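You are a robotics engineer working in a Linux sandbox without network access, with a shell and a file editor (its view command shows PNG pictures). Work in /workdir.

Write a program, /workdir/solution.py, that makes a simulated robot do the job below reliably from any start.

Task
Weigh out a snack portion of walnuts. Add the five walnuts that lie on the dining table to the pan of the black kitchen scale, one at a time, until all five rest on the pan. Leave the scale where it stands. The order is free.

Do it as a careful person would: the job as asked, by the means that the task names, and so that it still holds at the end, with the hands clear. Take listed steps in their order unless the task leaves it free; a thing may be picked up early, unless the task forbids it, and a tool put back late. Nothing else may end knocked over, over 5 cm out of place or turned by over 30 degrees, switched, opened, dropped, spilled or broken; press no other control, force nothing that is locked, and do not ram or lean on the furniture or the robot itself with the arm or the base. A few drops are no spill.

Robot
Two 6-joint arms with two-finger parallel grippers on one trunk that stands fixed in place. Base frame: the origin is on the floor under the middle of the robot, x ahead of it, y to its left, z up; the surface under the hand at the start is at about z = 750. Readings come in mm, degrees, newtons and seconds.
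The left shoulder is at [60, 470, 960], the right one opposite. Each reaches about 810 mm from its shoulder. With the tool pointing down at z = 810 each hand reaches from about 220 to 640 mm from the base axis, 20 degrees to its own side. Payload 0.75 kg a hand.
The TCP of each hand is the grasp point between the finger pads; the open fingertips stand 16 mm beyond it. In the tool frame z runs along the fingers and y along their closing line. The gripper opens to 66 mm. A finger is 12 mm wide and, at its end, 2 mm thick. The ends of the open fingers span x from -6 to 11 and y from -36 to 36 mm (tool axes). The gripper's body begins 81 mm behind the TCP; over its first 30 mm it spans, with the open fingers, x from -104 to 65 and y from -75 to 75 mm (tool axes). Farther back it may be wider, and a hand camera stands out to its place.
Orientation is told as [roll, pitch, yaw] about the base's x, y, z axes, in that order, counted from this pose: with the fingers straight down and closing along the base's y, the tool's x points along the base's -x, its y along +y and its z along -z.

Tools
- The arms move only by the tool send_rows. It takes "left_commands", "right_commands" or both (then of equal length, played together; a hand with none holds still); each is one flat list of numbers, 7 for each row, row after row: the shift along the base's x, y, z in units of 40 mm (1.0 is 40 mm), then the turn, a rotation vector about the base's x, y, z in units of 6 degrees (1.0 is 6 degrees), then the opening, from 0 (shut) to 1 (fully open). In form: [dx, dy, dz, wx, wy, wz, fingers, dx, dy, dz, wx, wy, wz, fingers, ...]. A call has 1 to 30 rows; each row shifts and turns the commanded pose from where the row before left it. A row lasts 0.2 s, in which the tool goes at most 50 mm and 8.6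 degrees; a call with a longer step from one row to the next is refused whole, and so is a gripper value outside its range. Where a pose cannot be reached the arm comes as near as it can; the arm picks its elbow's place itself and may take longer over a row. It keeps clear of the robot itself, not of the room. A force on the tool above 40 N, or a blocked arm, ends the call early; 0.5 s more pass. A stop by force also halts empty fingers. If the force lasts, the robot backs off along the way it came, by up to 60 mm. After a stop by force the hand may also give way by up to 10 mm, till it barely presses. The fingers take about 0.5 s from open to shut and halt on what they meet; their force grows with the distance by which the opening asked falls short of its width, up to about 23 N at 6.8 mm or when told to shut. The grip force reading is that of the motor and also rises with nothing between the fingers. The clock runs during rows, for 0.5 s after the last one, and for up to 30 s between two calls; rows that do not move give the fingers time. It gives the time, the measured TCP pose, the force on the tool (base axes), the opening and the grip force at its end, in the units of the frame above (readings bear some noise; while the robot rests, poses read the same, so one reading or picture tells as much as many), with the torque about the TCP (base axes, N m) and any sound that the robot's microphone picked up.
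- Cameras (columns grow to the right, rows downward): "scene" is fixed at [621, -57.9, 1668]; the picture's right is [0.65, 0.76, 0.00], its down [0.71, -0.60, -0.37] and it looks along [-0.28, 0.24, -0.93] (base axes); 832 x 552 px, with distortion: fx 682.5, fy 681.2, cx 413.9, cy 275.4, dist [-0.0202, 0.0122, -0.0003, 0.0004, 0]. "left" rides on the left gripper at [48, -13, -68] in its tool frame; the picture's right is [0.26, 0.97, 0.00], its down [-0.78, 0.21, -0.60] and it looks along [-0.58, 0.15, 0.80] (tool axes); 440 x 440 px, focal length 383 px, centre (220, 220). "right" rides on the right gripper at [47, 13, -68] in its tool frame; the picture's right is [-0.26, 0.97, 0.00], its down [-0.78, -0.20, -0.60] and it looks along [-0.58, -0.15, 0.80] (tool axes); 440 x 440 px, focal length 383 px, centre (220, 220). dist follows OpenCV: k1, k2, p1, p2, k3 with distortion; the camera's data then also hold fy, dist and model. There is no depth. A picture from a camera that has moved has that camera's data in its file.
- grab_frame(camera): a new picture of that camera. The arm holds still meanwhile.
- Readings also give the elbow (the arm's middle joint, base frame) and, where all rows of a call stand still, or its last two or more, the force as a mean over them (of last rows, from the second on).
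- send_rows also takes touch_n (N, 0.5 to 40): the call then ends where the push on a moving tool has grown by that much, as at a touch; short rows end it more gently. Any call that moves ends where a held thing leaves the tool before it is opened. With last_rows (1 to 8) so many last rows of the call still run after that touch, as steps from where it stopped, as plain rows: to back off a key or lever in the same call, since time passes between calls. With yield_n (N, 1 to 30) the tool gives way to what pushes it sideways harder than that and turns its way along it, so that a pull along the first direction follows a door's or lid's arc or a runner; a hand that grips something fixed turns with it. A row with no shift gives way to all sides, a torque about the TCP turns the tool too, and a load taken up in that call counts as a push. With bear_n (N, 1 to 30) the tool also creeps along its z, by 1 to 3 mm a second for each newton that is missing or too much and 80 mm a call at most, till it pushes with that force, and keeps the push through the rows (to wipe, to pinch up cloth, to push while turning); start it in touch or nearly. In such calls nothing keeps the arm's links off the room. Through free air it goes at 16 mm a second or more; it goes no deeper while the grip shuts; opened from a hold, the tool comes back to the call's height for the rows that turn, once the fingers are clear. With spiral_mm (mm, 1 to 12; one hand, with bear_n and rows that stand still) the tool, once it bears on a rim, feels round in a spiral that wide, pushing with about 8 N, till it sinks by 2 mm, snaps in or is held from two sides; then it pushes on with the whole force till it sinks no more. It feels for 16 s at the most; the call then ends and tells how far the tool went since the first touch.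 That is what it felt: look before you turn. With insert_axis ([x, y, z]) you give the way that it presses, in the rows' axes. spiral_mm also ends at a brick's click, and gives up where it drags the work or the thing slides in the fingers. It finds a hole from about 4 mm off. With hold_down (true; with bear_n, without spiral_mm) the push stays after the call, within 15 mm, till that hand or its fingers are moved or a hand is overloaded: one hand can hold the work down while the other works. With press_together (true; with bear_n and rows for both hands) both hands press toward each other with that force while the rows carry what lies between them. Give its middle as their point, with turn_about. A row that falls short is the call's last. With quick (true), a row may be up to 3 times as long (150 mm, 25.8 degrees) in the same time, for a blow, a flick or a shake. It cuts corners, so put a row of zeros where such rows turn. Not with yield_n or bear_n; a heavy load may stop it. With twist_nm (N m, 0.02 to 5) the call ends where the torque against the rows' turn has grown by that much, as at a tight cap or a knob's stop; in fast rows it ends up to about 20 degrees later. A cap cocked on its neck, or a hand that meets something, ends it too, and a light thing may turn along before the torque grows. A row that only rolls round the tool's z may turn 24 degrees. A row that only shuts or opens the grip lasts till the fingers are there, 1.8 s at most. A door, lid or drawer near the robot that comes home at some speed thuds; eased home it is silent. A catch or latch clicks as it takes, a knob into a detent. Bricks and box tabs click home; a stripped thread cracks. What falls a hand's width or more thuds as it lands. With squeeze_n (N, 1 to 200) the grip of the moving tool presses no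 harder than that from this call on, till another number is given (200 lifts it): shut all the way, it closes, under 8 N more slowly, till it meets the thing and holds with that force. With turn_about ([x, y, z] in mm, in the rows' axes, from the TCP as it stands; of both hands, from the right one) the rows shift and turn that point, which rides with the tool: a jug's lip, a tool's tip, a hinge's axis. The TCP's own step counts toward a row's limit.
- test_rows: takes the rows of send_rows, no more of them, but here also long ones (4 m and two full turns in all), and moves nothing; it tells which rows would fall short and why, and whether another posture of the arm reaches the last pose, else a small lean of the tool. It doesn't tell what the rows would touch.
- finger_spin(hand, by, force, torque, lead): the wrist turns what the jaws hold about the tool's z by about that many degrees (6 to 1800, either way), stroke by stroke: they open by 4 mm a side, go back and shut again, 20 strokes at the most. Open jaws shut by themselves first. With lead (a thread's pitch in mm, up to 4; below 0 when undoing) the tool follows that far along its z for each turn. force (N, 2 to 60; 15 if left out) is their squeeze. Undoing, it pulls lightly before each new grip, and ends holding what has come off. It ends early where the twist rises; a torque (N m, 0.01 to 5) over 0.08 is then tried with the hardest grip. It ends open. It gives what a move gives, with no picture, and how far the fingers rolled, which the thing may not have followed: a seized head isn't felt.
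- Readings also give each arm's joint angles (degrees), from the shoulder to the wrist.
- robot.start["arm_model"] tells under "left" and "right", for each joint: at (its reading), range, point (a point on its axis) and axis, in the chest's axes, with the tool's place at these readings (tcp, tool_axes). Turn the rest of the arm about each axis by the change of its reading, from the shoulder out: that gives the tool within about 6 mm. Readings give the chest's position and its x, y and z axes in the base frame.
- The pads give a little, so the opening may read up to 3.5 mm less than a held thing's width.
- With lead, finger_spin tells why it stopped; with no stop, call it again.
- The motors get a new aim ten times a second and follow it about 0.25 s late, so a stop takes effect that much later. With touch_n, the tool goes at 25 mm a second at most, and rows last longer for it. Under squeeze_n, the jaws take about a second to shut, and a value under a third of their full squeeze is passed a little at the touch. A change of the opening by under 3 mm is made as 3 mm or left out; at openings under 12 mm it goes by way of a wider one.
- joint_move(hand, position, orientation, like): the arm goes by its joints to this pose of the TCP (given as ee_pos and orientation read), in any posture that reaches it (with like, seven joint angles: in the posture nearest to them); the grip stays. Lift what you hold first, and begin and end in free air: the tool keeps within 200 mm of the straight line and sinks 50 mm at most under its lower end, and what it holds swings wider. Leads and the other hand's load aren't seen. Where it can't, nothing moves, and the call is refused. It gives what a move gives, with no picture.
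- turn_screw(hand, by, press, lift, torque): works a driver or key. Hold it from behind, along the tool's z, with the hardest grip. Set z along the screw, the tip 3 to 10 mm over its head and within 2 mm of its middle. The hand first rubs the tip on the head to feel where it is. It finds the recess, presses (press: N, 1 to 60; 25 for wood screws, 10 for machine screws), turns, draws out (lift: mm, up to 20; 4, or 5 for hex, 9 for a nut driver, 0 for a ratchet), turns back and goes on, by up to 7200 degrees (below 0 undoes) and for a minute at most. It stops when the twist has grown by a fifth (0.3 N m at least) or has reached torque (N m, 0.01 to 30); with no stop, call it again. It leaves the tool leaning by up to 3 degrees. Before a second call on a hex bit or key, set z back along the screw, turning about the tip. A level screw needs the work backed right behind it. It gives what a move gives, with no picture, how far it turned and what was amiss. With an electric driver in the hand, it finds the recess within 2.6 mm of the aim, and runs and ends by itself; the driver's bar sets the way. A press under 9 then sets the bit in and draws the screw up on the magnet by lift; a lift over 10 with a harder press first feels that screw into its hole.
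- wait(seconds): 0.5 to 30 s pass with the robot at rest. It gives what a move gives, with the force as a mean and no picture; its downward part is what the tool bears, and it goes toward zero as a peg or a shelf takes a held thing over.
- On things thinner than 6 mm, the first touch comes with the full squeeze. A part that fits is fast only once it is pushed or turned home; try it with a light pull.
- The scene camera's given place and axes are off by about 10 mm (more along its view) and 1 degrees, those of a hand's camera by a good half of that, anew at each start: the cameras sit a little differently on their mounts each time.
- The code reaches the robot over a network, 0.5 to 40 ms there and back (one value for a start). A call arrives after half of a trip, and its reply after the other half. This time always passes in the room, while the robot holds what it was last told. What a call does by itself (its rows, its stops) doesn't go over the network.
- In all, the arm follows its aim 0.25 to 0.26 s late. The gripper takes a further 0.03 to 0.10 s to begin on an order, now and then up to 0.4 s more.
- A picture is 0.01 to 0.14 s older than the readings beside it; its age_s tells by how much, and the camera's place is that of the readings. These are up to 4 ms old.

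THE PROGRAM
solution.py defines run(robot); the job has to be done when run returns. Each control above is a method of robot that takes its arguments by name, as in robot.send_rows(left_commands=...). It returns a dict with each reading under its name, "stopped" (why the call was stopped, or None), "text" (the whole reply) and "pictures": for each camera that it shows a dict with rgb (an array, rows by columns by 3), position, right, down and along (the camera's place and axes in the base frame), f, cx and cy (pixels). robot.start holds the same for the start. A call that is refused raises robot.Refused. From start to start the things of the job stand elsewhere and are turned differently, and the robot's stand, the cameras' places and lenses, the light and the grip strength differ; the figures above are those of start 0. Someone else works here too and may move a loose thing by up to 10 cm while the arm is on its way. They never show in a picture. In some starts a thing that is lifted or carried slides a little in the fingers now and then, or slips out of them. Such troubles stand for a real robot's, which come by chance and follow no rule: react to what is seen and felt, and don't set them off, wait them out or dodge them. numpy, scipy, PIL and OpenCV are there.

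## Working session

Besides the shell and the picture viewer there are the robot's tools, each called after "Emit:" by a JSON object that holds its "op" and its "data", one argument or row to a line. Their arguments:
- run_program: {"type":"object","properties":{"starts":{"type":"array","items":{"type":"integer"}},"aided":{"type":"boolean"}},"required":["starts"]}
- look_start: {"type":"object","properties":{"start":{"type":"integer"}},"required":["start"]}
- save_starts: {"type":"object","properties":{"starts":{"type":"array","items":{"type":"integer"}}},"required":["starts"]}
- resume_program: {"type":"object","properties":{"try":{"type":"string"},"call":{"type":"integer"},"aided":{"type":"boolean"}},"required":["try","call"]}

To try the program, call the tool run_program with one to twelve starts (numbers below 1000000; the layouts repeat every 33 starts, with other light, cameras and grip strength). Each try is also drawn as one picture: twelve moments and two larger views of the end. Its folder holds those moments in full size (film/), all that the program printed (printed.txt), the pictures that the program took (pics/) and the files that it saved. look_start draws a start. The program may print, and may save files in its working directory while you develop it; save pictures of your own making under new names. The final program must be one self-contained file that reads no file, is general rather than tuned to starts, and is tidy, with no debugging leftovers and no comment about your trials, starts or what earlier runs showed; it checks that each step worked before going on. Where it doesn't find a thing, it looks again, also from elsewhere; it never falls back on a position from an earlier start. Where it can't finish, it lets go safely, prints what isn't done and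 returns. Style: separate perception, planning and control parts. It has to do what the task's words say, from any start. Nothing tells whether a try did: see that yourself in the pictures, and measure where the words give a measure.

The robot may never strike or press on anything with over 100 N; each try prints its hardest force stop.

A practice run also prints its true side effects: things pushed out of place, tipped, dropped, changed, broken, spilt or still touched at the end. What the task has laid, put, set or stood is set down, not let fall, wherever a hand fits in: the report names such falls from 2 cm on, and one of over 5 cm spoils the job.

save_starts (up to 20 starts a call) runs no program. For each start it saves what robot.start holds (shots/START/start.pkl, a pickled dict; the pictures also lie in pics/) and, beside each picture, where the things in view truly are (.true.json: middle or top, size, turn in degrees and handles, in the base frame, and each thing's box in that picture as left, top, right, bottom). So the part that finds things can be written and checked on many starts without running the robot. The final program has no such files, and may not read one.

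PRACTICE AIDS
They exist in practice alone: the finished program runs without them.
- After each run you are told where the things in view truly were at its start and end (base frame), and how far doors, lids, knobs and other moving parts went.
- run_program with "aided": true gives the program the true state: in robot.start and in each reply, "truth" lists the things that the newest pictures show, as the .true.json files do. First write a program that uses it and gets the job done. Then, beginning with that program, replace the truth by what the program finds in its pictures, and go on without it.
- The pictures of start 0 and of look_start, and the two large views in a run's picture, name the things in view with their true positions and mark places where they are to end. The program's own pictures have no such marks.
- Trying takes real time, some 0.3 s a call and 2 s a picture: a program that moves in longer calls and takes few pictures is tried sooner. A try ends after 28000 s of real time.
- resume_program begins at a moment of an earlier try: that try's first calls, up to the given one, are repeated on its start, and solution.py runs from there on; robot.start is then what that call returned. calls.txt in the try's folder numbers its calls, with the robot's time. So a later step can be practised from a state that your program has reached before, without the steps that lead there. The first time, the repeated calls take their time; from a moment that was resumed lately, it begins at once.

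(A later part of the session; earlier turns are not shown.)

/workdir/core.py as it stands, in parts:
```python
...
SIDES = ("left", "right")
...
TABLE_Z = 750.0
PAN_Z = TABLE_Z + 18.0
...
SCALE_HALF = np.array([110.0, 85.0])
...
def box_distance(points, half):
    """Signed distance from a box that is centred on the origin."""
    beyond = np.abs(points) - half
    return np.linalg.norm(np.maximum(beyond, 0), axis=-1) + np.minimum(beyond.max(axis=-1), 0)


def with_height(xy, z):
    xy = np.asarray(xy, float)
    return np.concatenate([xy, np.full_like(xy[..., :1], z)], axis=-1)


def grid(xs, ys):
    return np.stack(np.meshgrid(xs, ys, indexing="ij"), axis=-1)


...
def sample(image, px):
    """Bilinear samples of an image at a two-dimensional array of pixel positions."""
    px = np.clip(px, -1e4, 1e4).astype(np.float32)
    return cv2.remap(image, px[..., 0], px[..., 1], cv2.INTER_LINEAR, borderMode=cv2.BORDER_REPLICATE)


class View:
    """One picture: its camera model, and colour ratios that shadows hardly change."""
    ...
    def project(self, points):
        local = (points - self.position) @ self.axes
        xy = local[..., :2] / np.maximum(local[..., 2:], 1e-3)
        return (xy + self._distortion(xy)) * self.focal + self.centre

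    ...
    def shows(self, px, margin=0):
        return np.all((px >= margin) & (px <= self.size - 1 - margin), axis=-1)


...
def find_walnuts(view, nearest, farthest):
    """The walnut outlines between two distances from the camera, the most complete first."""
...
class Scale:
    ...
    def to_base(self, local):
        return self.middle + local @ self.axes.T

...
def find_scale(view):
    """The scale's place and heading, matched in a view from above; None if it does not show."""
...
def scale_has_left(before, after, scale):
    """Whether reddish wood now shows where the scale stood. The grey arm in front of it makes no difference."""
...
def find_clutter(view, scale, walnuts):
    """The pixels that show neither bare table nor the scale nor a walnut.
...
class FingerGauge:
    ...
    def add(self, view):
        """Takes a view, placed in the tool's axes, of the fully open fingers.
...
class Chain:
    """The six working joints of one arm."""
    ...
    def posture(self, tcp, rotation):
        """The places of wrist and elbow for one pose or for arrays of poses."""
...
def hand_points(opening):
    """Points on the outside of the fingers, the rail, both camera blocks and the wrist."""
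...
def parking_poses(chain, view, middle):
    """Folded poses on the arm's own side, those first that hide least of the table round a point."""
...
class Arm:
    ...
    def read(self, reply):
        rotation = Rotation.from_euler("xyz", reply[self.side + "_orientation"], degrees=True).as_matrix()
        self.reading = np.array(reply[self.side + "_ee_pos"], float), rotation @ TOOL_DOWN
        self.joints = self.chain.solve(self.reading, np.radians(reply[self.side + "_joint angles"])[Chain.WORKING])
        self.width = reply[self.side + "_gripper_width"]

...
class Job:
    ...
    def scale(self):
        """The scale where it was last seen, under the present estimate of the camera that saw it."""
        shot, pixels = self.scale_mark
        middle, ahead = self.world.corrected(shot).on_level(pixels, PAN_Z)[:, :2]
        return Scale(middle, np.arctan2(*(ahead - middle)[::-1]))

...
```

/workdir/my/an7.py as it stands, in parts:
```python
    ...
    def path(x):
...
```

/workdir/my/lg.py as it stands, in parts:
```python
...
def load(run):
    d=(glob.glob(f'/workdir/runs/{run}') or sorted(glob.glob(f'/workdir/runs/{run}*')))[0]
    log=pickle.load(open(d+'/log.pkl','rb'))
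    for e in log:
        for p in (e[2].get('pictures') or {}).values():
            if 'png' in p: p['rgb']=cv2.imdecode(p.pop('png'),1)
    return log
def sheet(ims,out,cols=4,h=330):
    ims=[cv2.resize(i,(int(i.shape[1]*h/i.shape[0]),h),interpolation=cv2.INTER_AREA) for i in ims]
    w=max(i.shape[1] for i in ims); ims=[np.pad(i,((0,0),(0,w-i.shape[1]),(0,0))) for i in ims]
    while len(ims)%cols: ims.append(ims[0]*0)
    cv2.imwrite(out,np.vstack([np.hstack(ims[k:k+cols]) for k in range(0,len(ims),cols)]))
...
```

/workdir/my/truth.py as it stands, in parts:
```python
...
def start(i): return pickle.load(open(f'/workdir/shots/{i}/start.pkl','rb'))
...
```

Emit:
{"op": "run_program", "data": {
  "starts": [24,26,28],
  "aided": true
}}

```text
start 24: the program ran to its end; ended at 265 s after 152 calls; force stops 0; side effects: none; picture: runs/016_start24/film.png
truly, at the start (base frame, mm): walnut middle [373.0, -24.0, 761.0], turned -75.0 degrees; kitchen scale pan top [468.0, 100.0, 768.0], turned -90.0 degrees; walnut middle [490.0, -22.0, 761.0], turned -83.0 degrees; walnut middle [556.0, 270.0, 761.0], turned 180.0 degrees; walnut middle [431.0, 225.0, 761.0], turned 16.0 degrees; walnut middle [280.0, 255.0, 761.0], turned -159.0 degrees; kitchen scale tare button middle [364.0, 45.0, 769.0], slid to -0.0 (shut 0.0, open 2.0); kitchen scale middle [450.0, 100.0, 759.0], turned -90.0 degrees; mug middle [562.0, -154.0, 798.0], turned -50.0 degrees; lunch box lid middle [730.0, 298.0, 804.0], turned to -0.0 degrees (shut 0.0, open 130.0); lunch box middle [730.0, 300.0, 775.0], turned 0.0 degrees; salt shaker middle [700.0, 100.0, 794.0], turned -90.0 degrees
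truly, at the end (base frame, mm): walnut middle [427.0, 64.0, 779.0], turned -50.0 degrees; kitchen scale pan top [468.0, 100.0, 768.0], turned -90.0 degrees; walnut middle [504.0, 64.0, 779.0], turned -48.0 degrees; walnut middle [506.0, 138.0, 779.0], turned 168.0 degrees; walnut middle [428.0, 140.0, 779.0], turned 21.0 degrees; walnut middle [467.0, 100.0, 779.0], turned -152.0 degrees
truly, parts that move: kitchen scale tare button slides from 0 (shut) to 2 (open) mm: -0 at the start, -0 to -0 on the way, -0 at the end; lunch box lid turns from 0 (shut) to 130 (open) degrees: -0 at the start, -0 to -0 on the way, -0 at the end
[5 t=11] right walnut [492.4 -22.8 761. ] lean 20 spot [-20. -38.] cost 16 Looking again: the right camera did not show the fingertips clearly.
[15 t=34] left walnut [486.1 -23.4 761. ] lean 30 spot [ 56. -38.] cost 17 | [-0.7 -0.5  7.2]>[ 0.3 -0.1  0.3] n1 | [ 3.1 -0.8  5. ]>[ 2.7 -0.3  2.8] n3
[43 t=81] left walnut [557.7 270.7 761. ] lean 0 spot [56. 38.] cost 5 | [-0.   0.5  7.7]>[-1.2  0.9 -1.6] n1 (inject: slip at [508.5 137.2 802.8]) Looking again: no walnut is between the fingers, which are 0 mm apart.
[62 t=116] left walnut [373.9 -23.4 761. ] lean 10 spot [-20. -38.] cost 5 | [0.8 0.3 7. ]>[0.8 0.4 0.5] n1 | [0.7 0.3 6.8]>[-0.6  0.4  1.3] n3
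[90 t=160] left walnut [431.8 224.7 761. ] lean 0 spot [-20.  38.] cost 4 (inject: wrong place) Looking again: the walnut is no longer where it was seen.
[96 t=176] left walnut [431.5 224.7 761. ] lean 10 spot [-20.  38.] cost 14 | [-1.1 -1.2  6.9]>[1.  1.  0.6] n1 | [1.5 0.6 7.2]>[ 1.5 -0.6  1.9] n3
[124 t=219] left walnut [280.6 255.1 761. ] lean 0 spot [18.  0.] cost 8 | [-1.4  0.8  6.1]>[ 0.2  0.6 -0.6] n2 | [-1.  -0.5  7. ]>[-0.2  0.3  0.7] n1
Done: all 5 walnuts rest on the pan.
maxF 31.2 shoulder 62.0 gauge [1.0, 0.86]

start 26: the program ran to its end; ended at 280 s after 163 calls; force stops 0; side effects: walnut was let fall 3 cm into its place; picture: runs/016_start26/film.png
truly, at the start (base frame, mm): walnut middle [459.0, -19.0, 761.0], turned 136.0 degrees; kitchen scale pan top [568.0, 100.0, 768.0], turned -90.0 degrees; walnut middle [529.0, -108.0, 761.0], turned -152.0 degrees; walnut middle [627.0, 280.0, 761.0], turned -50.0 degrees; walnut middle [501.0, 263.0, 761.0], turned 105.0 degrees; walnut middle [372.0, 269.0, 761.0], turned 161.0 degrees; kitchen scale tare button middle [464.0, 45.0, 769.0], slid to -0.0 (shut 0.0, open 2.0); kitchen scale middle [550.0, 100.0, 759.0], turned -90.0 degrees; mug middle [662.0, -154.0, 798.0], turned -50.0 degrees
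truly, at the end (base frame, mm): walnut middle [519.0, 148.0, 779.0], turned 177.0 degrees; kitchen scale pan top [568.0, 100.0, 768.0], turned -90.0 degrees; walnut middle [532.0, 67.0, 779.0], turned -118.0 degrees; walnut middle [605.0, 138.0, 779.0], turned -63.0 degrees; walnut middle [607.0, 60.0, 779.0], turned 117.0 degrees; walnut middle [570.0, 98.0, 779.0], turned 142.0 degrees
truly, parts that move: kitchen scale tare button slides from 0 (shut) to 2 (open) mm: -0 at the start, -0 to -0 on the way, -0 at the end; lunch box lid turns from 0 (shut) to 130 (open) degrees: -0 at the start, -0 to -0 on the way, -0 at the end
[4 t=10] right walnut [ 528.  -108.4  761. ] lean 25 spot [-20. -38.] cost 33 | [-1.7  1.3  6.6]>[1.2 0.1 0. ] n1 (inject: slip at [ 526.4 -111.3  805.9]) Looking again: no walnut is between the fingers, which are 0 mm apart.
[21 t=42] right walnut [ 525.9 -111.9  761. ] lean 25 spot [-20. -38.] cost 42 | [-1.  -0.1  7.9]>[ 1.3  0.1 -0.7] n2 | [ 4.2 -1.   6. ]>[ 3.5 -1.   1.9] n3
[50 t=91] left walnut [457.1 -20.3 761. ] lean 20 spot [-20.  38.] cost 14 | [2.3 0.9 7.4]>[0.9 0.1 0.3] n2 (inject: slip at [528.8 140.9 822.2]) Looking again: no walnut is between the fingers, which are 0 mm apart.
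[72 t=131] left walnut [624.5 283.1 761. ] lean 15 spot [56. 38.] cost 11 | [1.7 0.3 7.4]>[1.  0.4 0.7] n1 | [ 4.2 -1.   6.6]>[0.4 1.2 1.6] n3
[100 t=175] left walnut [497.7 265.3 761. ] lean 10 spot [18.  0.] cost 13 (inject: wrong place) Looking again: the walnut is no longer where it was seen.
[106 t=187] left walnut [368.3 271.3 761. ] lean 5 spot [18.  0.] cost 17 | [-0.5 -0.1  7.5]>[-1.4 -0.1 -0. ] n1 | [2.2 0.8 7. ]>[ 2.7 -0.5  1.3] n3
[136 t=234] left walnut [497.  265.1 761. ] lean 15 spot [ 56. -38.] cost 32 | [0.5 0.7 7.5]>[1.  1.  0.8] n1 | [1.2 0.5 4.4]>[0.5 1.  0.6] n1
Done: all 5 walnuts rest on the pan.
maxF 32.7 shoulder 63.3 gauge [0.93, 0.93]

start 28: the program ran to its end; ended at 285 s after 162 calls; force stops 0; side effects: none; picture: runs/016_start28/film.png
truly, at the start (base frame, mm): walnut middle [365.0, -32.0, 761.0], turned 19.0 degrees; kitchen scale pan top [468.0, 100.0, 768.0], turned -90.0 degrees; walnut middle [467.0, -39.0, 761.0], turned -174.0 degrees; walnut middle [498.0, 296.0, 761.0], turned -89.0 degrees; walnut middle [440.0, 255.0, 761.0], turned 106.0 degrees; walnut middle [268.0, 154.0, 761.0], turned -33.0 degrees; kitchen scale tare button middle [364.0, 45.0, 769.0], slid to -0.0 (shut 0.0, open 2.0); kitchen scale middle [450.0, 100.0, 759.0], turned -90.0 degrees; mug middle [562.0, -154.0, 798.0], turned -50.0 degrees; lunch box lid middle [730.0, 298.0, 804.0], turned to -0.0 degrees (shut 0.0, open 130.0); lunch box middle [730.0, 300.0, 775.0], turned 0.0 degrees
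truly, at the end (base frame, mm): walnut middle [468.0, 102.0, 779.0], turned 36.0 degrees; kitchen scale pan top [468.0, 100.0, 768.0], turned -90.0 degrees; walnut middle [429.0, 64.0, 779.0], turned -165.0 degrees; walnut middle [507.0, 138.0, 779.0], turned -105.0 degrees; walnut middle [507.0, 62.0, 779.0], turned 93.0 degrees; walnut middle [432.0, 138.0, 779.0], turned -3.0 degrees
truly, parts that move: kitchen scale tare button slides from 0 (shut) to 2 (open) mm: -0 at the start, -0 to -0 on the way, -0 at the end; lunch box lid turns from 0 (shut) to 130 (open) degrees: -0 at the start, -0 to -0 on the way, -0 at the end
[4 t=9] right walnut [465.6 -41.9 761. ] lean 15 spot [-20. -38.] cost 11 | [-0.3 -0.9  6.4]>[-0.9 -1.  -0.5] n1 (inject: slip at [474.1 -43.1 808.2]) Looking again: no walnut is between the fingers, which are 0 mm apart.
[21 t=43] left walnut [472.9 -44.2 761. ] lean 30 spot [-20. -38.] cost 14 | [-0.3  0.1  7.3]>[-0.1  0.6  0.3] n1 | [ 1.2 -0.9  6.2]>[2.4 0.  2.4] n3
[49 t=90] left walnut [502.6 293.4 761. ] lean 5 spot [56. 38.] cost 6 | [-3.1  0.5  6.6]>[-1.2 -0.1 -0.5] n2 (inject: slip at [511.7 136.2 805.2]) Looking again: no walnut is between the fingers, which are 0 mm apart.
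[69 t=126] left walnut [368.4 -32.6 761. ] lean 10 spot [18.  0.] cost 7 | [0.6 0.3 6.8]>[0.2 0.2 0.1] n1 | [ 0.5 -1.3  7.9]>[ 0.9 -1.   2.2] n3
[99 t=176] left walnut [272.8 154.1 761. ] lean 0 spot [-20.  38.] cost 5 (inject: wrong place) Looking again: the walnut is no longer where it was seen.
[105 t=190] left walnut [272.8 154.1 761. ] lean 0 spot [-20.  38.] cost 16 | [-3.4  0.5  6.5]>[-1.1 -0.3 -0.5] n1 | [2.  0.6 7.1]>[ 0.8 -0.4  1.6] n3
[133 t=237] left walnut [444.1 254.  761. ] lean 10 spot [ 56. -38.] cost 9 | [0.6 1.2 6.6]>[0.7 0.9 0.6] n1 | [ 0.5 -0.8  7.1]>[ 1.5 -0.6  1.3] n3
Done: all 5 walnuts rest on the pan.
maxF 23.6 shoulder 56.3 gauge [0.96, 0.85]
```

View /workdir/runs/016_start26/film.png

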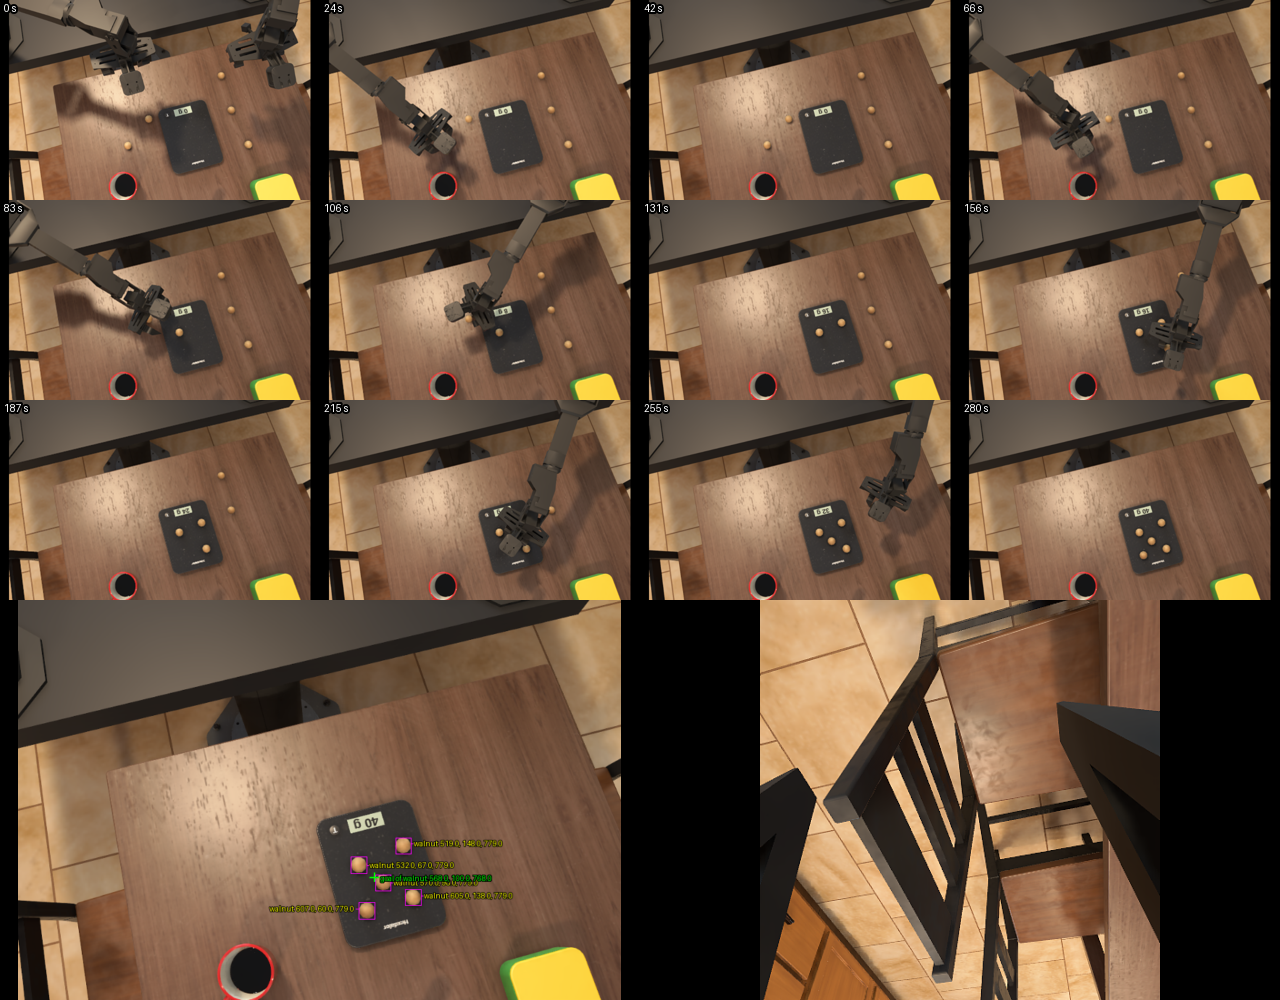

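```bash
cd /workdir && awk 'length>120{print FILENAME": "FNR": "length}' core.py; python3 -m pyflakes core.py 2>&1 | head; python3 - <<'EOF'
import ast,re
src=open('/workdir/core.py').read()
t=ast.parse(src)
names=set()
for n in ast.walk(t):
    if isinstance(n,(ast.FunctionDef,ast.ClassDef)): names.add(n.name)
    if isinstance(n,ast.Name) and isinstance(n.ctx,ast.Store) and n.id.isupper(): names.add(n.id)
    if isinstance(n,ast.Attribute) and isinstance(n.ctx,ast.Store): names.add(n.attr)
    if isinstance(n,(ast.Import,ast.ImportFrom)):
        for a in n.names: names.add(a.asname or a.name)
for n in sorted(names):
    c=len(re.findall(r'\b'+n+r'\b',src))
    if c<2: print('unused',n)
EOF
```

```text
core.py: 294: 121
core.py: 372: 124
core.py: 653: 121
python3.13: No module named pyflakes
```

```bash
cd /workdir && cat my/lg.py; cat my/replay.py; ls runs | tr '\n' ' '; ls runs/016_start26
```

```text
import pickle,cv2,numpy as np,sys,glob
def load(run):
    d=(glob.glob(f'/workdir/runs/{run}') or sorted(glob.glob(f'/workdir/runs/{run}*')))[0]
    log=pickle.load(open(d+'/log.pkl','rb'))
    for e in log:
        for p in (e[2].get('pictures') or {}).values():
            if 'png' in p: p['rgb']=cv2.imdecode(p.pop('png'),1)
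    return log
def sheet(ims,out,cols=4,h=330):
    ims=[cv2.resize(i,(int(i.shape[1]*h/i.shape[0]),h),interpolation=cv2.INTER_AREA) for i in ims]
    w=max(i.shape[1] for i in ims); ims=[np.pad(i,((0,0),(0,w-i.shape[1]),(0,0))) for i in ims]
    while len(ims)%cols: ims.append(ims[0]*0)
    cv2.imwrite(out,np.vstack([np.hstack(ims[k:k+cols]) for k in range(0,len(ims),cols)]))
if __name__=='__main__':
    log=load(sys.argv[1]); a,b=int(sys.argv[2]),int(sys.argv[3]); ims=[]
    for i,(n,k,r,w) in enumerate(log):
        if not a<=i<=b: continue
        if n=='send_rows':
            s='left' if 'left_commands' in k else 'right'
            print(i,w.split('>',1)[-1],s[0],len(k[s+'_commands'])//7,r['time_s'],r[s+'_ee_pos'],r[s+'_orientation'],'w',r[s+'_gripper_width'],r[s+'_grip_force'],'F',r[s+'_ft_force'])
        elif n=='grab_frame':
            print(i,w.split('>',1)[-1],k)
            if k['camera']!='scene' or len(sys.argv)>4:
                im=r['pictures'][k['camera']]['rgb'][:,:,::-1].copy(); cv2.putText(im,str(i),(5,25),0,0.9,(0,255,255),2); ims.append(im)
    if ims: sheet(ims,'my/a.png')
"""Replays the pictures of logged runs through a version's perception and estimation."""
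import sys,os,glob,numpy as np,pickle,importlib
sys.path[:0]=['/workdir','/workdir/my']
from lg import load
from truth import things
from multiprocessing import Pool
import cv2; cv2.setNumThreads(1)
M=importlib.import_module(sys.argv[1])
class R: pass
def f(run):
    log=load(run); rb=R(); rb.start=log[0][2]; j=M.Job(rb); j.first_look(); out=[]; last=None
    for i,(n,k,r,w) in enumerate(log[1:],1):
        if n=='send_rows':
            s='left' if 'left_commands' in k else 'right'; arm=j.arms[s]; arm.read(r)
            if k[s+'_commands'][-1]==0 and last is not None and last in j.world.walnuts: j.world.forget(last); last=None
        elif n=='grab_frame':
            c=k['camera']
            if 'check_scale' in w: continue
            shot=j.shoot(c,r['pictures'][c])
            if c=='scene':
                if j.scale_mark is None: j.mark_scale(shot)
                seen=j.observe(shot); j.world.walnuts=[x for x in j.world.walnuts if x in seen]
                out.append(dict(run=run,i=i,kind='scene',n=len(seen),sup=min([s.support for s in seen.values()],default=0)))
            elif 'follow' in w:
                seen=j.observe(shot); arm=j.arms[c]
                off={x:arm.in_tool(j.world.corrected(shot).on_level(s.pixel,x.z)) for x,s in seen.items()}
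                last=min(off,key=lambda x:np.hypot(off[x][0]+max(off[x][2]-38,0)*0.35,off[x][1]),default=None)
                out.append(dict(run=run,i=i,kind='follow',off=off.get(last),sup=seen[last].support if last else 0,n=len(j.world.walnuts)))
            else:
                arm=j.arms[c]
                j.observe(shot,ignoring=arm.pose[0]+arm.pose[1]@[2.8,0,8] if 'free_spot' in w else None)
                out.append(dict(run=run,i=i,kind='other',n=len(j.world.walnuts)))
    w=j.world; out.append(dict(run=run,i=0,kind='x',n=0,x=w.x.copy(),sd=np.sqrt(np.diag(w.covariance)),miss=w._linearise(w.records)[0].reshape(-1,3),dist=np.array([np.linalg.norm(q[8]) for q in w.records])))
    return out
runs=[os.path.basename(d) for pat in sys.argv[2:] for d in sorted(glob.glob('runs/'+pat))]
with Pool(2) as P: out=sum(P.map(f,runs,1),[])
pickle.dump(out,open(f'my/replay_{sys.argv[1]}.pkl','wb'))
fo=[o for o in out if o['kind']=='follow']
print('follow',len(fo),np.percentile([o['sup'] for o in fo],[0,1,5,25,50]).round(2),[(o['run'],o['i'],round(o['sup'],2)) for o in fo if o['sup']<0.72])
print('scene',[(o['run'],o['i'],o['n'],round(o['sup'],2)) for o in out if o['kind']=='scene' and (o['n']!=5 or o['sup']<0.8)])
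print('extra',[(o['run'],o['i'],o['n']) for o in out if o['kind']!='scene' and o['n']>5])

X=[o for o in out if o['kind']=='x']; np.set_printoptions(precision=2,suppress=True,linewidth=200)
print('R',np.array([M.OUTLINE_RADIUS*(1+o['x'][6]) for o in X]),np.mean([M.OUTLINE_RADIUS*(1+o['x'][6]) for o in X]))
print('edge',np.array([o['x'][[16,33,50]] for o in X]).mean(0),np.array([o['x'][[16,33,50]] for o in X]).std(0))
m=np.vstack([o['miss'] for o in X]); d=np.concatenate([o['dist'] for o in X])
for lo,hi in [(0,90),(90,125),(125,190),(190,300),(300,700),(700,2000)]:
    k=(d>lo)&(d<hi); print(lo,hi,k.sum(),m[k].mean(0),m[k].std(0))
003_start0 004_start2 004_start35 005_start2 006_start0 006_start1 006_start2 006_start22 006_start3 006_start9 007_start42 007_start48 007_start60 007_start64 007_start65 007_start68 008_start100 008_start103 008_start104 008_start105 008_start106 008_start107 009_start109 009_start110 009_start111 009_start112 009_start113 009_start115 009_start116 009_start117 009_start118 009_start119 009_start120 009_start122 015_start109 015_start112 015_start210 015_start223 015_start263 015_start267 015_start292 015_start42 016_start24 016_start26 016_start28 calls.txt
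film
film.png
log.pkl
pics
printed.txt
solution.py
```

```bash
cd /workdir && cat > my/t22.py <<'EOF'
"""Caches survey / check scene picture pairs."""
import sys,os,glob,numpy as np,pickle
sys.path[:0]=['/workdir','/workdir/my']
from lg import load
import cv2; cv2.setNumThreads(1)
import core as M
from multiprocessing import Pool
def f(run):
    try: log=load(run)
    except Exception as e: return []
    out=[]; base=None
    for i,(n,k,r,w) in enumerate(log):
        if n=='grab_frame' and k['camera']=='scene':
            p=r['pictures']['scene']
            if 'check_scale' in w:
                if base: base['after'].append((i,p))
            else:
                v=M.View(p); sc=M.find_scale(v)
                if sc is None: base=None; continue
                h=v.position[2]-750
                cl=M.find_clutter(v,sc,M.find_walnuts(v,0.8*h,1.5*h))
                base=dict(run=run,i=i,p=p,scale=(sc.middle,sc.heading),clutter=cl,after=[]); out.append(base)
    return [o for o in out if o['after']]
runs=[os.path.basename(d) for pat in ['007*','008*','009*','015*','016*'] for d in sorted(glob.glob('runs/'+pat))]
with Pool(2) as P: out=sum(P.map(f,runs,1),[])
pickle.dump(out,open('/tmp/pairs.pkl','wb'))
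print(len(out),sum(len(o['after']) for o in out))
EOF
time python3 my/t22.py
```

```text
176 349
real	2m40.348s
user	5m2.958s
sys	0m3.694s
```

```bash
cd /workdir && cat > my/t23.py <<'EOF'
import sys,numpy as np,pickle
sys.path[:0]=['/workdir','/workdir/my']
import cv2; cv2.setNumThreads(1)
import core as M
from core import *
from lg import sheet
from multiprocessing import Pool
D=pickle.load(open('/tmp/pairs.pkl','rb'))
def uncovered(before, after, scale, clutter):
    local = grid(np.arange(-136.0, 137, 4), np.arange(-112.0, 113, 4))
    rim = box_distance(local, SCALE_HALF)
    px = before.project(with_height(scale.to_base(local), PAN_Z))
    wood = np.array([np.median(sample(c, px)[rim > 10]) for c in (before.red, before.warm)])
    grey = np.median(sample(before.red, px)[rim < -6])
    def off(view):
        return np.maximum(np.abs(view.red - wood[0]), 0.7*np.abs(view.warm - wood[1])) / (wood[0] - grey)
    m = ((off(after) < 0.35) & (off(before) > 0.7)).astype(np.uint8)
    m = cv2.morphologyEx(m, cv2.MORPH_OPEN, np.ones((5,5),np.uint8))
    return m, wood, grey
def f(k):
    o=D[k]; b=View(o['p']); sc=Scale(*o['scale']); res=[]
    for i,p in o['after']:
        m,wood,grey=uncovered(b,View(p),sc,o['clutter'])
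        res.append((int((m&o['clutter']).sum()),int(m.sum()),k,i,o['run'],wood.round(2),round(float(grey),2)))
    return res
if __name__=='__main__':
    with Pool(2) as P: out=sum(P.map(f,range(len(D)),4),[])
    out.sort(key=lambda r:-r[0])
    for r in out[:12]: print(r)
    print(np.percentile([r[0] for r in out],[50,90,99]))
    ims=[]; seen=set()
    for r in out:
        if r[4] in seen: continue
        seen.add(r[4])
        o=D[r[2]]; p=dict(o['after'])[r[3]]
        m,_,_=uncovered(View(o['p']),View(p),Scale(*o['scale']),o['clutter'])
        a=p['rgb'][:,:,::-1].copy(); a[m>0]=(255,0,0); a[(m&o['clutter'])>0]=(0,255,0)
        ims+= [o['p']['rgb'][:,:,::-1].copy(),a]
        if len(ims)>=8: break
    sheet(ims,'my/a.png',cols=4,h=270)
EOF
time python3 my/t23.py
```

```text
(1265, 1265, 103, 80, '009_start118', array([0.38, 0.25], dtype=float32), 0.14)
(1260, 1260, 104, 109, '009_start118', array([0.38, 0.25], dtype=float32), 0.14)
(1249, 1249, 102, 51, '009_start118', array([0.38, 0.25], dtype=float32), 0.13)
(1213, 1213, 102, 47, '009_start118', array([0.38, 0.25], dtype=float32), 0.13)
(1156, 1156, 104, 107, '009_start118', array([0.38, 0.25], dtype=float32), 0.14)
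(1092, 1092, 103, 76, '009_start118', array([0.38, 0.25], dtype=float32), 0.14)
(1039, 1039, 105, 135, '009_start118', array([0.38, 0.25], dtype=float32), 0.14)
(882, 882, 105, 139, '009_start118', array([0.38, 0.25], dtype=float32), 0.14)
(877, 877, 38, 51, '008_start103', array([0.33, 0.24], dtype=float32), 0.07)
(784, 814, 38, 47, '008_start103', array([0.33, 0.24], dtype=float32), 0.07)
(676, 676, 40, 105, '008_start103', array([0.33, 0.24], dtype=float32), 0.07)
(674, 674, 40, 109, '008_start103', array([0.33, 0.24], dtype=float32), 0.07)
[   0.    204.   1185.64]
real	0m5.761s
user	0m8.863s
sys	0m1.488s
```

View /workdir/my/a.png

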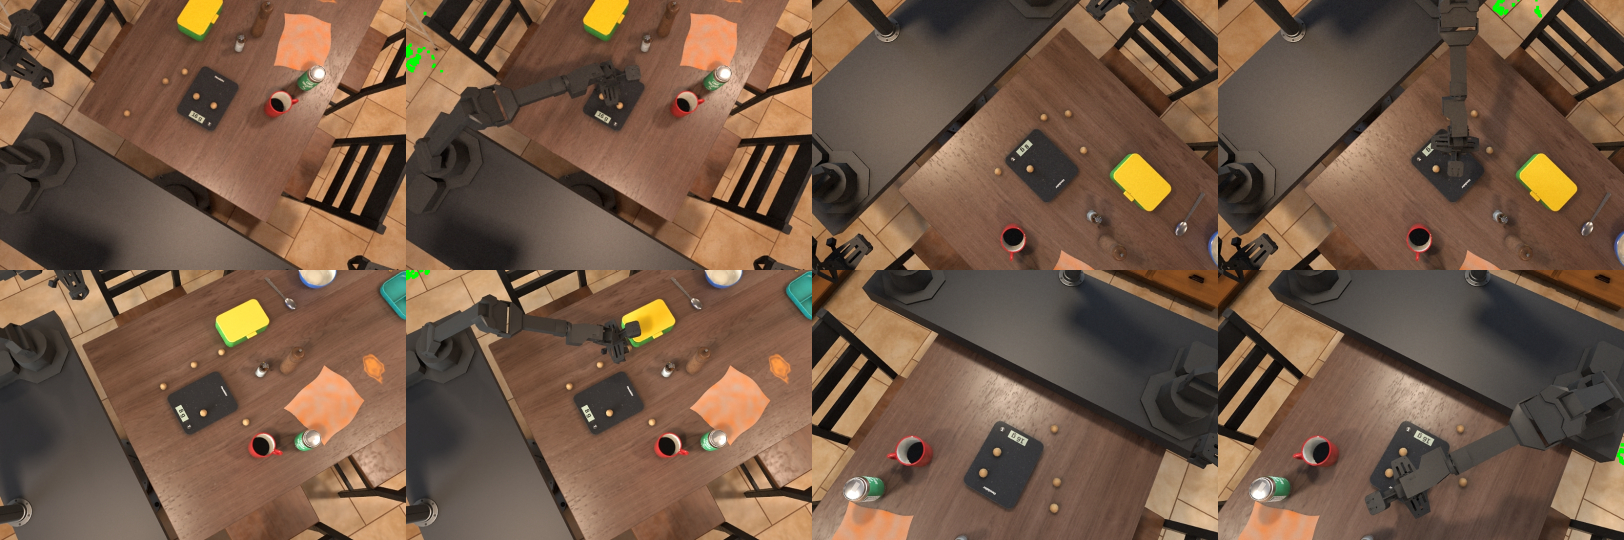

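```bash
cd /workdir && cat > my/t24.py <<'EOF'
import sys,numpy as np,pickle
sys.path[:0]=['/workdir','/workdir/my']
import cv2; cv2.setNumThreads(1)
from core import *
from multiprocessing import Pool
D=pickle.load(open('/tmp/pairs.pkl','rb'))
def area(before, after, scale, R=350.0, cell=3.0):
    local = grid(*[np.arange(-R, R + 1, cell)] * 2)
    px = before.project(with_height(scale.to_base(local), TABLE_Z))
    rim = box_distance(local, SCALE_HALF)
    old, new = (sample(np.dstack([view.red, 0.7 * view.warm]), px) for view in (before, after))
    wood = np.median(old[(rim > 10) & (rim < 30)], axis=0)
    contrast = wood[0] - np.median(old[rim < -10, 0])
    old, new = (np.abs(colour - wood).max(axis=-1) / contrast for colour in (old, new))
    bare = (old > 0.7) & (new < 0.35) & before.shows(px) & (np.linalg.norm(local,axis=-1)<R)
    bare = ndimage.binary_opening(bare, np.ones((3, 3)))
    return bare, local, old, px
def f(k):
    o=D[k]; b=View(o['p']); sc=Scale(*o['scale']); res=[]
    for i,p in o['after']:
        m,local,old,px=area(b,View(p),sc,500.)
        d=np.linalg.norm(local,axis=-1)
        # sensitivity: the whole picture shifted by 25 px (about 35 mm), counted on the scale only
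        q=dict(p); q['rgb']=np.roll(p['rgb'],18,axis=1)
        m2,*_=area(b,View(q),sc,500.)
        on=box_distance(local,SCALE_HALF)<5
        res.append([9*int(m[d<r].sum()) for r in (250,300,350,400,450,500)]+[9*int(m2[on].sum()),9*int(m2[~on&(d<350)].sum()),k,i])
    return res
if __name__=='__main__':
    with Pool(2) as P: out=np.array(sum(P.map(f,range(len(D)),4),[]))
    np.set_printoptions(suppress=True,linewidth=200)
    print(np.percentile(out[:,:8],[0,1,10,50,90,99,100],axis=0).round())
    for r in out[np.argsort(-out[:,2])[:8]]: print(r,D[r[-2]]['run'])
EOF
time python3 my/t24.py
```

```text
[[    0.     0.     0.     0.     0.     0.     0.   387.]
 [    0.     0.     0.     0.     0.     0.   495.   945.]
 [    0.     0.     0.     0.     0.     0.  2113.  1377.]
 [    0.     0.     0.     0.     0.     0.  4077.  3528.]
 [   81.   113.   113.   175.   191.   191.  5720.  6593.]
 [  779.  1711.  1814.  2048.  2478.  2647.  7898.  8517.]
 [ 6111.  7083.  8181.  8802. 10134. 10782.  8010. 12150.]]
[ 6111  7011  8181  8802  9729 10170  3114 11358   147    60] 015_start267
[ 5634  7083  7578  8694 10134 10782  2070 12150   147    62] 015_start267
[ 3942  5085  5778  7200  8631  9432  1539 10674   146    34] 015_start267
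[1017 2808 3006 3456 4284 4608 2511 8037  146   32] 015_start267
[ 522  522  522  522  522  522 3888 7047   68   76] 009_start110
[ 468  468  468  468  468  468 2817 5076  150  147] 015_start267
[ 450  459  459  459  459  459 3546 2016   77   48] 009_start112
[ 450  450  450  450  450  450 4266 3627  154  103] 015_start292
real	0m21.266s
user	0m38.555s
sys	0m1.981s
```

```bash
cd /workdir && cat > my/t25.py <<'EOF'
import sys
sys.path[:0]=['/workdir','/workdir/my']
from t24 import *
from lg import sheet
ims=[]
for k,i in [(147,60),(146,34),(68,76),(77,48)]:
    o=D[k]; p=dict(o['after'])[i]
    m,local,old,px=area(View(o['p']),View(p),Scale(*o['scale']))
    a=p['rgb'][:,:,::-1].copy()
    for x,y in px[m]: cv2.circle(a,(int(x),int(y)),1,(0,255,0),-1)
    ims+=[o['p']['rgb'][:,:,::-1].copy(),a]
sheet(ims,'my/a.png',cols=4,h=300)
EOF
python3 my/t25.py
```

```text
(no output)
```

View /workdir/my/a.png

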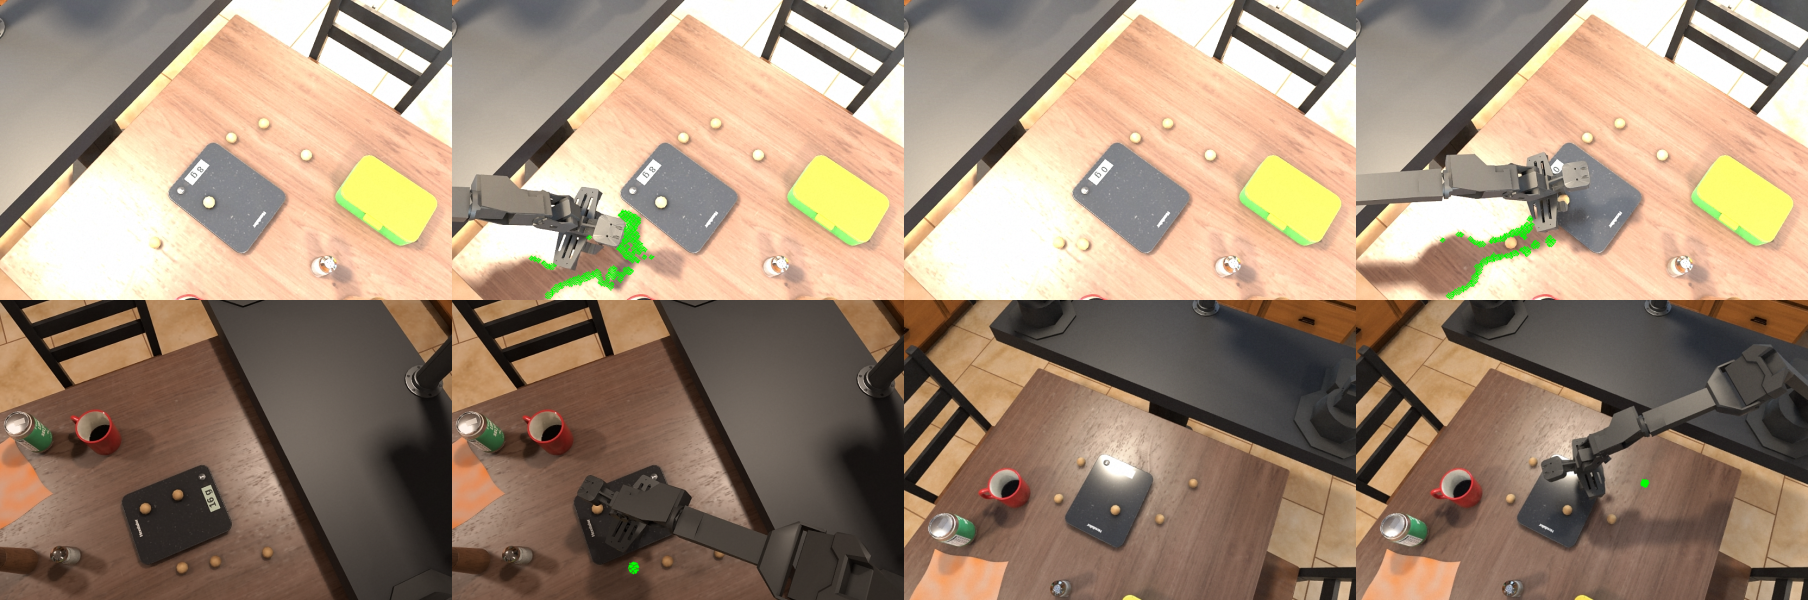

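```bash
cd /workdir && cat > my/t26.py <<'EOF'
import sys,numpy as np,pickle
sys.path[:0]=['/workdir','/workdir/my']
import cv2; cv2.setNumThreads(1)
from core import *
from multiprocessing import Pool
D=pickle.load(open('/tmp/pairs.pkl','rb'))
def area(before, after, scale, clutter):
    cell = 4.0
    local = grid(*[np.arange(-360.0, 361, cell)] * 2)
    rim = box_distance(local, SCALE_HALF)
    px = before.project(with_height(scale.to_base(local), PAN_Z))
    old, new = (sample(np.dstack([view.red, 0.7 * view.warm]), px) for view in (before, after))
    wood = np.median(old[(rim > 10) & (rim < 28)], axis=0)
    contrast = wood[0] - np.median(old[rim < -6, 0])
    old, new = (np.abs(colour - wood).max(axis=-1) / contrast for colour in (old, new))
    taken = (rim < -6) | (sample(clutter, px) > 0) & before.shows(px) & (rim < 250)
    bare = ndimage.binary_opening(taken & (old > 0.7) & (new < 0.35), np.ones((2, 2)))
    return bare,rim,px
def f(k):
    o=D[k]; b=View(o['p']); sc=Scale(*o['scale']); res=[]
    for i,p in o['after']:
        m,rim,px=area(b,View(p),sc,o['clutter'])
        r=[16*int(m.sum()),16*int(m[rim<0].sum())]
        for sh in (18,36):
            q=dict(p); q['rgb']=np.roll(p['rgb'],sh,axis=1); q=View(q)
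            m2,*_=area(b,q,sc,o['clutter'])
            r+=[16*int(m2[rim<0].sum()),int(scale_has_left(b,q,sc))]
        res.append(r+[k,i])
    return res
if __name__=='__main__':
    with Pool(2) as P: out=np.array(sum(P.map(f,range(len(D)),4),[]))
    np.set_printoptions(suppress=True,linewidth=200)
    print(np.percentile(out[:,:6],[0,1,10,50,90,99,100],axis=0).round())
    print('new',(out[:,2]>1000).mean(),(out[:,4]>1000).mean(),'old',out[:,3].mean(),out[:,5].mean())
    for r in out[np.argsort(-out[:,0])[:8]]: print(r,D[r[-2]]['run'])
EOF
time python3 my/t26.py
```

```text
[[    0.     0.     0.     0.   560.     0.]
 [    0.     0.   392.     0.  1068.     1.]
 [    0.     0.  1296.     0.  3418.     1.]
 [    0.     0.  2400.     1.  6416.     1.]
 [    0.     0.  3971.     1.  9718.     1.]
 [   89.    64.  5328.     1. 11577.     1.]
 [  192.   192.  5408.     1. 12624.     1.]]
new 0.9512893982808023 0.9885386819484241 old 0.8853868194842407 0.9914040114613181
[ 192  192 2016    1 5488    1   74  104] 009_start111
[ 128   64 3776    1 9664    1   64   78] 009_start109
[ 112  112 4224    1 9712    1   11  137] 007_start48
[ 112  112 3936    1 9008    1  113   78] 009_start120
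[  64   64 1520    0 3584    1  116   21] 009_start122
[  64   64 2944    1 5824    1  126   19] 015_start112
[  64   64 3104    1 7824    1  143   78] 015_start263
[  64   64 1872    1 4272    1  128   77] 015_start112
real	0m15.982s
user	0m29.426s
sys	0m1.095s
```

```bash
cd /workdir && cat > my/t27.py <<'EOF'
import sys,numpy as np,pickle,glob,json
sys.path[:0]=['/workdir','/workdir/my']
from core import *
res=[]
for d in sorted(glob.glob('shots/*/start.pkl'),key=lambda s:int(s.split('/')[1])):
    st=pickle.load(open(d,'rb')); n=int(d.split('/')[1])
    v=View(st['pictures']['scene'])
    tj=glob.glob(f'shots/{n}/**/*scene*.true.json',recursive=True)
    t=json.load(open(tj[0])); t=t if isinstance(t,list) else t.get('things',t)
    if not res: print(str(t)[:600])
    sc=[x for x in t if x['name']=='kitchen scale'][0]
    mid=np.array(sc['middle'][:2])
    row=[n]
    for side in SIDES:
        ch=Chain(st['arm_model'][side],np.array(st['chest position']))
        pose=parking_poses(ch,v,mid)[0]
        w,e=ch.posture(*pose)
        pts=np.vstack([pose[0]+hand_points(66)@pose[1].T,np.linspace(w,e,10),np.linspace(e,ch.shoulder,10)])
        hid=v.position+(pts-v.position)*((PAN_Z-v.position[2])/np.minimum(pts[:,2:]-v.position[2],-1))
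        row.append(np.linalg.norm(hid[:,:2]-mid,axis=1).min())
    res.append(row)
res=np.array(res); m=res[:,1:].min(1)
print(len(m),np.percentile(m,[0,1,5,25,50]).round()); print(res[np.argsort(m)[:10]].round())
EOF
python3 my/t27.py
```

```text
[{'name': 'walnut', 'centre': [415.0, -47.0, 761.0], 'size': [26.0, 26.0, 22.0], 'yaw': 171.0, 'tilt': 0, 'foot_top_z': [750.0, 772.0], 'box': [314, 398, 334, 418]}, {'name': 'kitchen scale pan', 'top': [518.0, 150.0, 768.0], 'size': [146.0, 140.0], 'yaw': -90.0}, {'name': 'walnut', 'centre': [496.0, -45.0, 761.0], 'size': [26.0, 26.0, 22.0], 'yaw': 117.0, 'tilt': 0, 'foot_top_z': [750.0, 772.0], 'box': [354, 444, 372, 464]}, {'name': 'walnut', 'centre': [657.0, 308.0, 761.0], 'size': [26.0, 26.0, 22.0], 'yaw': 56.0, 'tilt': 0, 'foot_top_z': [750.0, 772.0], 'box': [627, 367, 647, 386]}, {'nameTraceback (most recent call last):
  File "/workdir/my/t27.py", line 12, in <module>
    mid=np.array(sc['middle'][:2])
                 ~~^^^^^^^^^^
KeyError: 'middle'
```

```bash
cd /workdir && sed -i "s/sc\['middle'\]/sc['centre']/; /if not res: print/d" my/t27.py && python3 my/t27.py
```

```text
140 [408. 444. 491. 572. 624.]
[[ 220. 1022.  408.]
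 [ 286. 1108.  440.]
 [  22. 1157.  450.]
 [ 281.  475.  937.]
 [ 245.  477.  851.]
 [  17.  483.  869.]
 [ 224.  483.  794.]
 [ 259.  491.  924.]
 [ 207.  496.  937.]
 [ 226.  498.  948.]]
```

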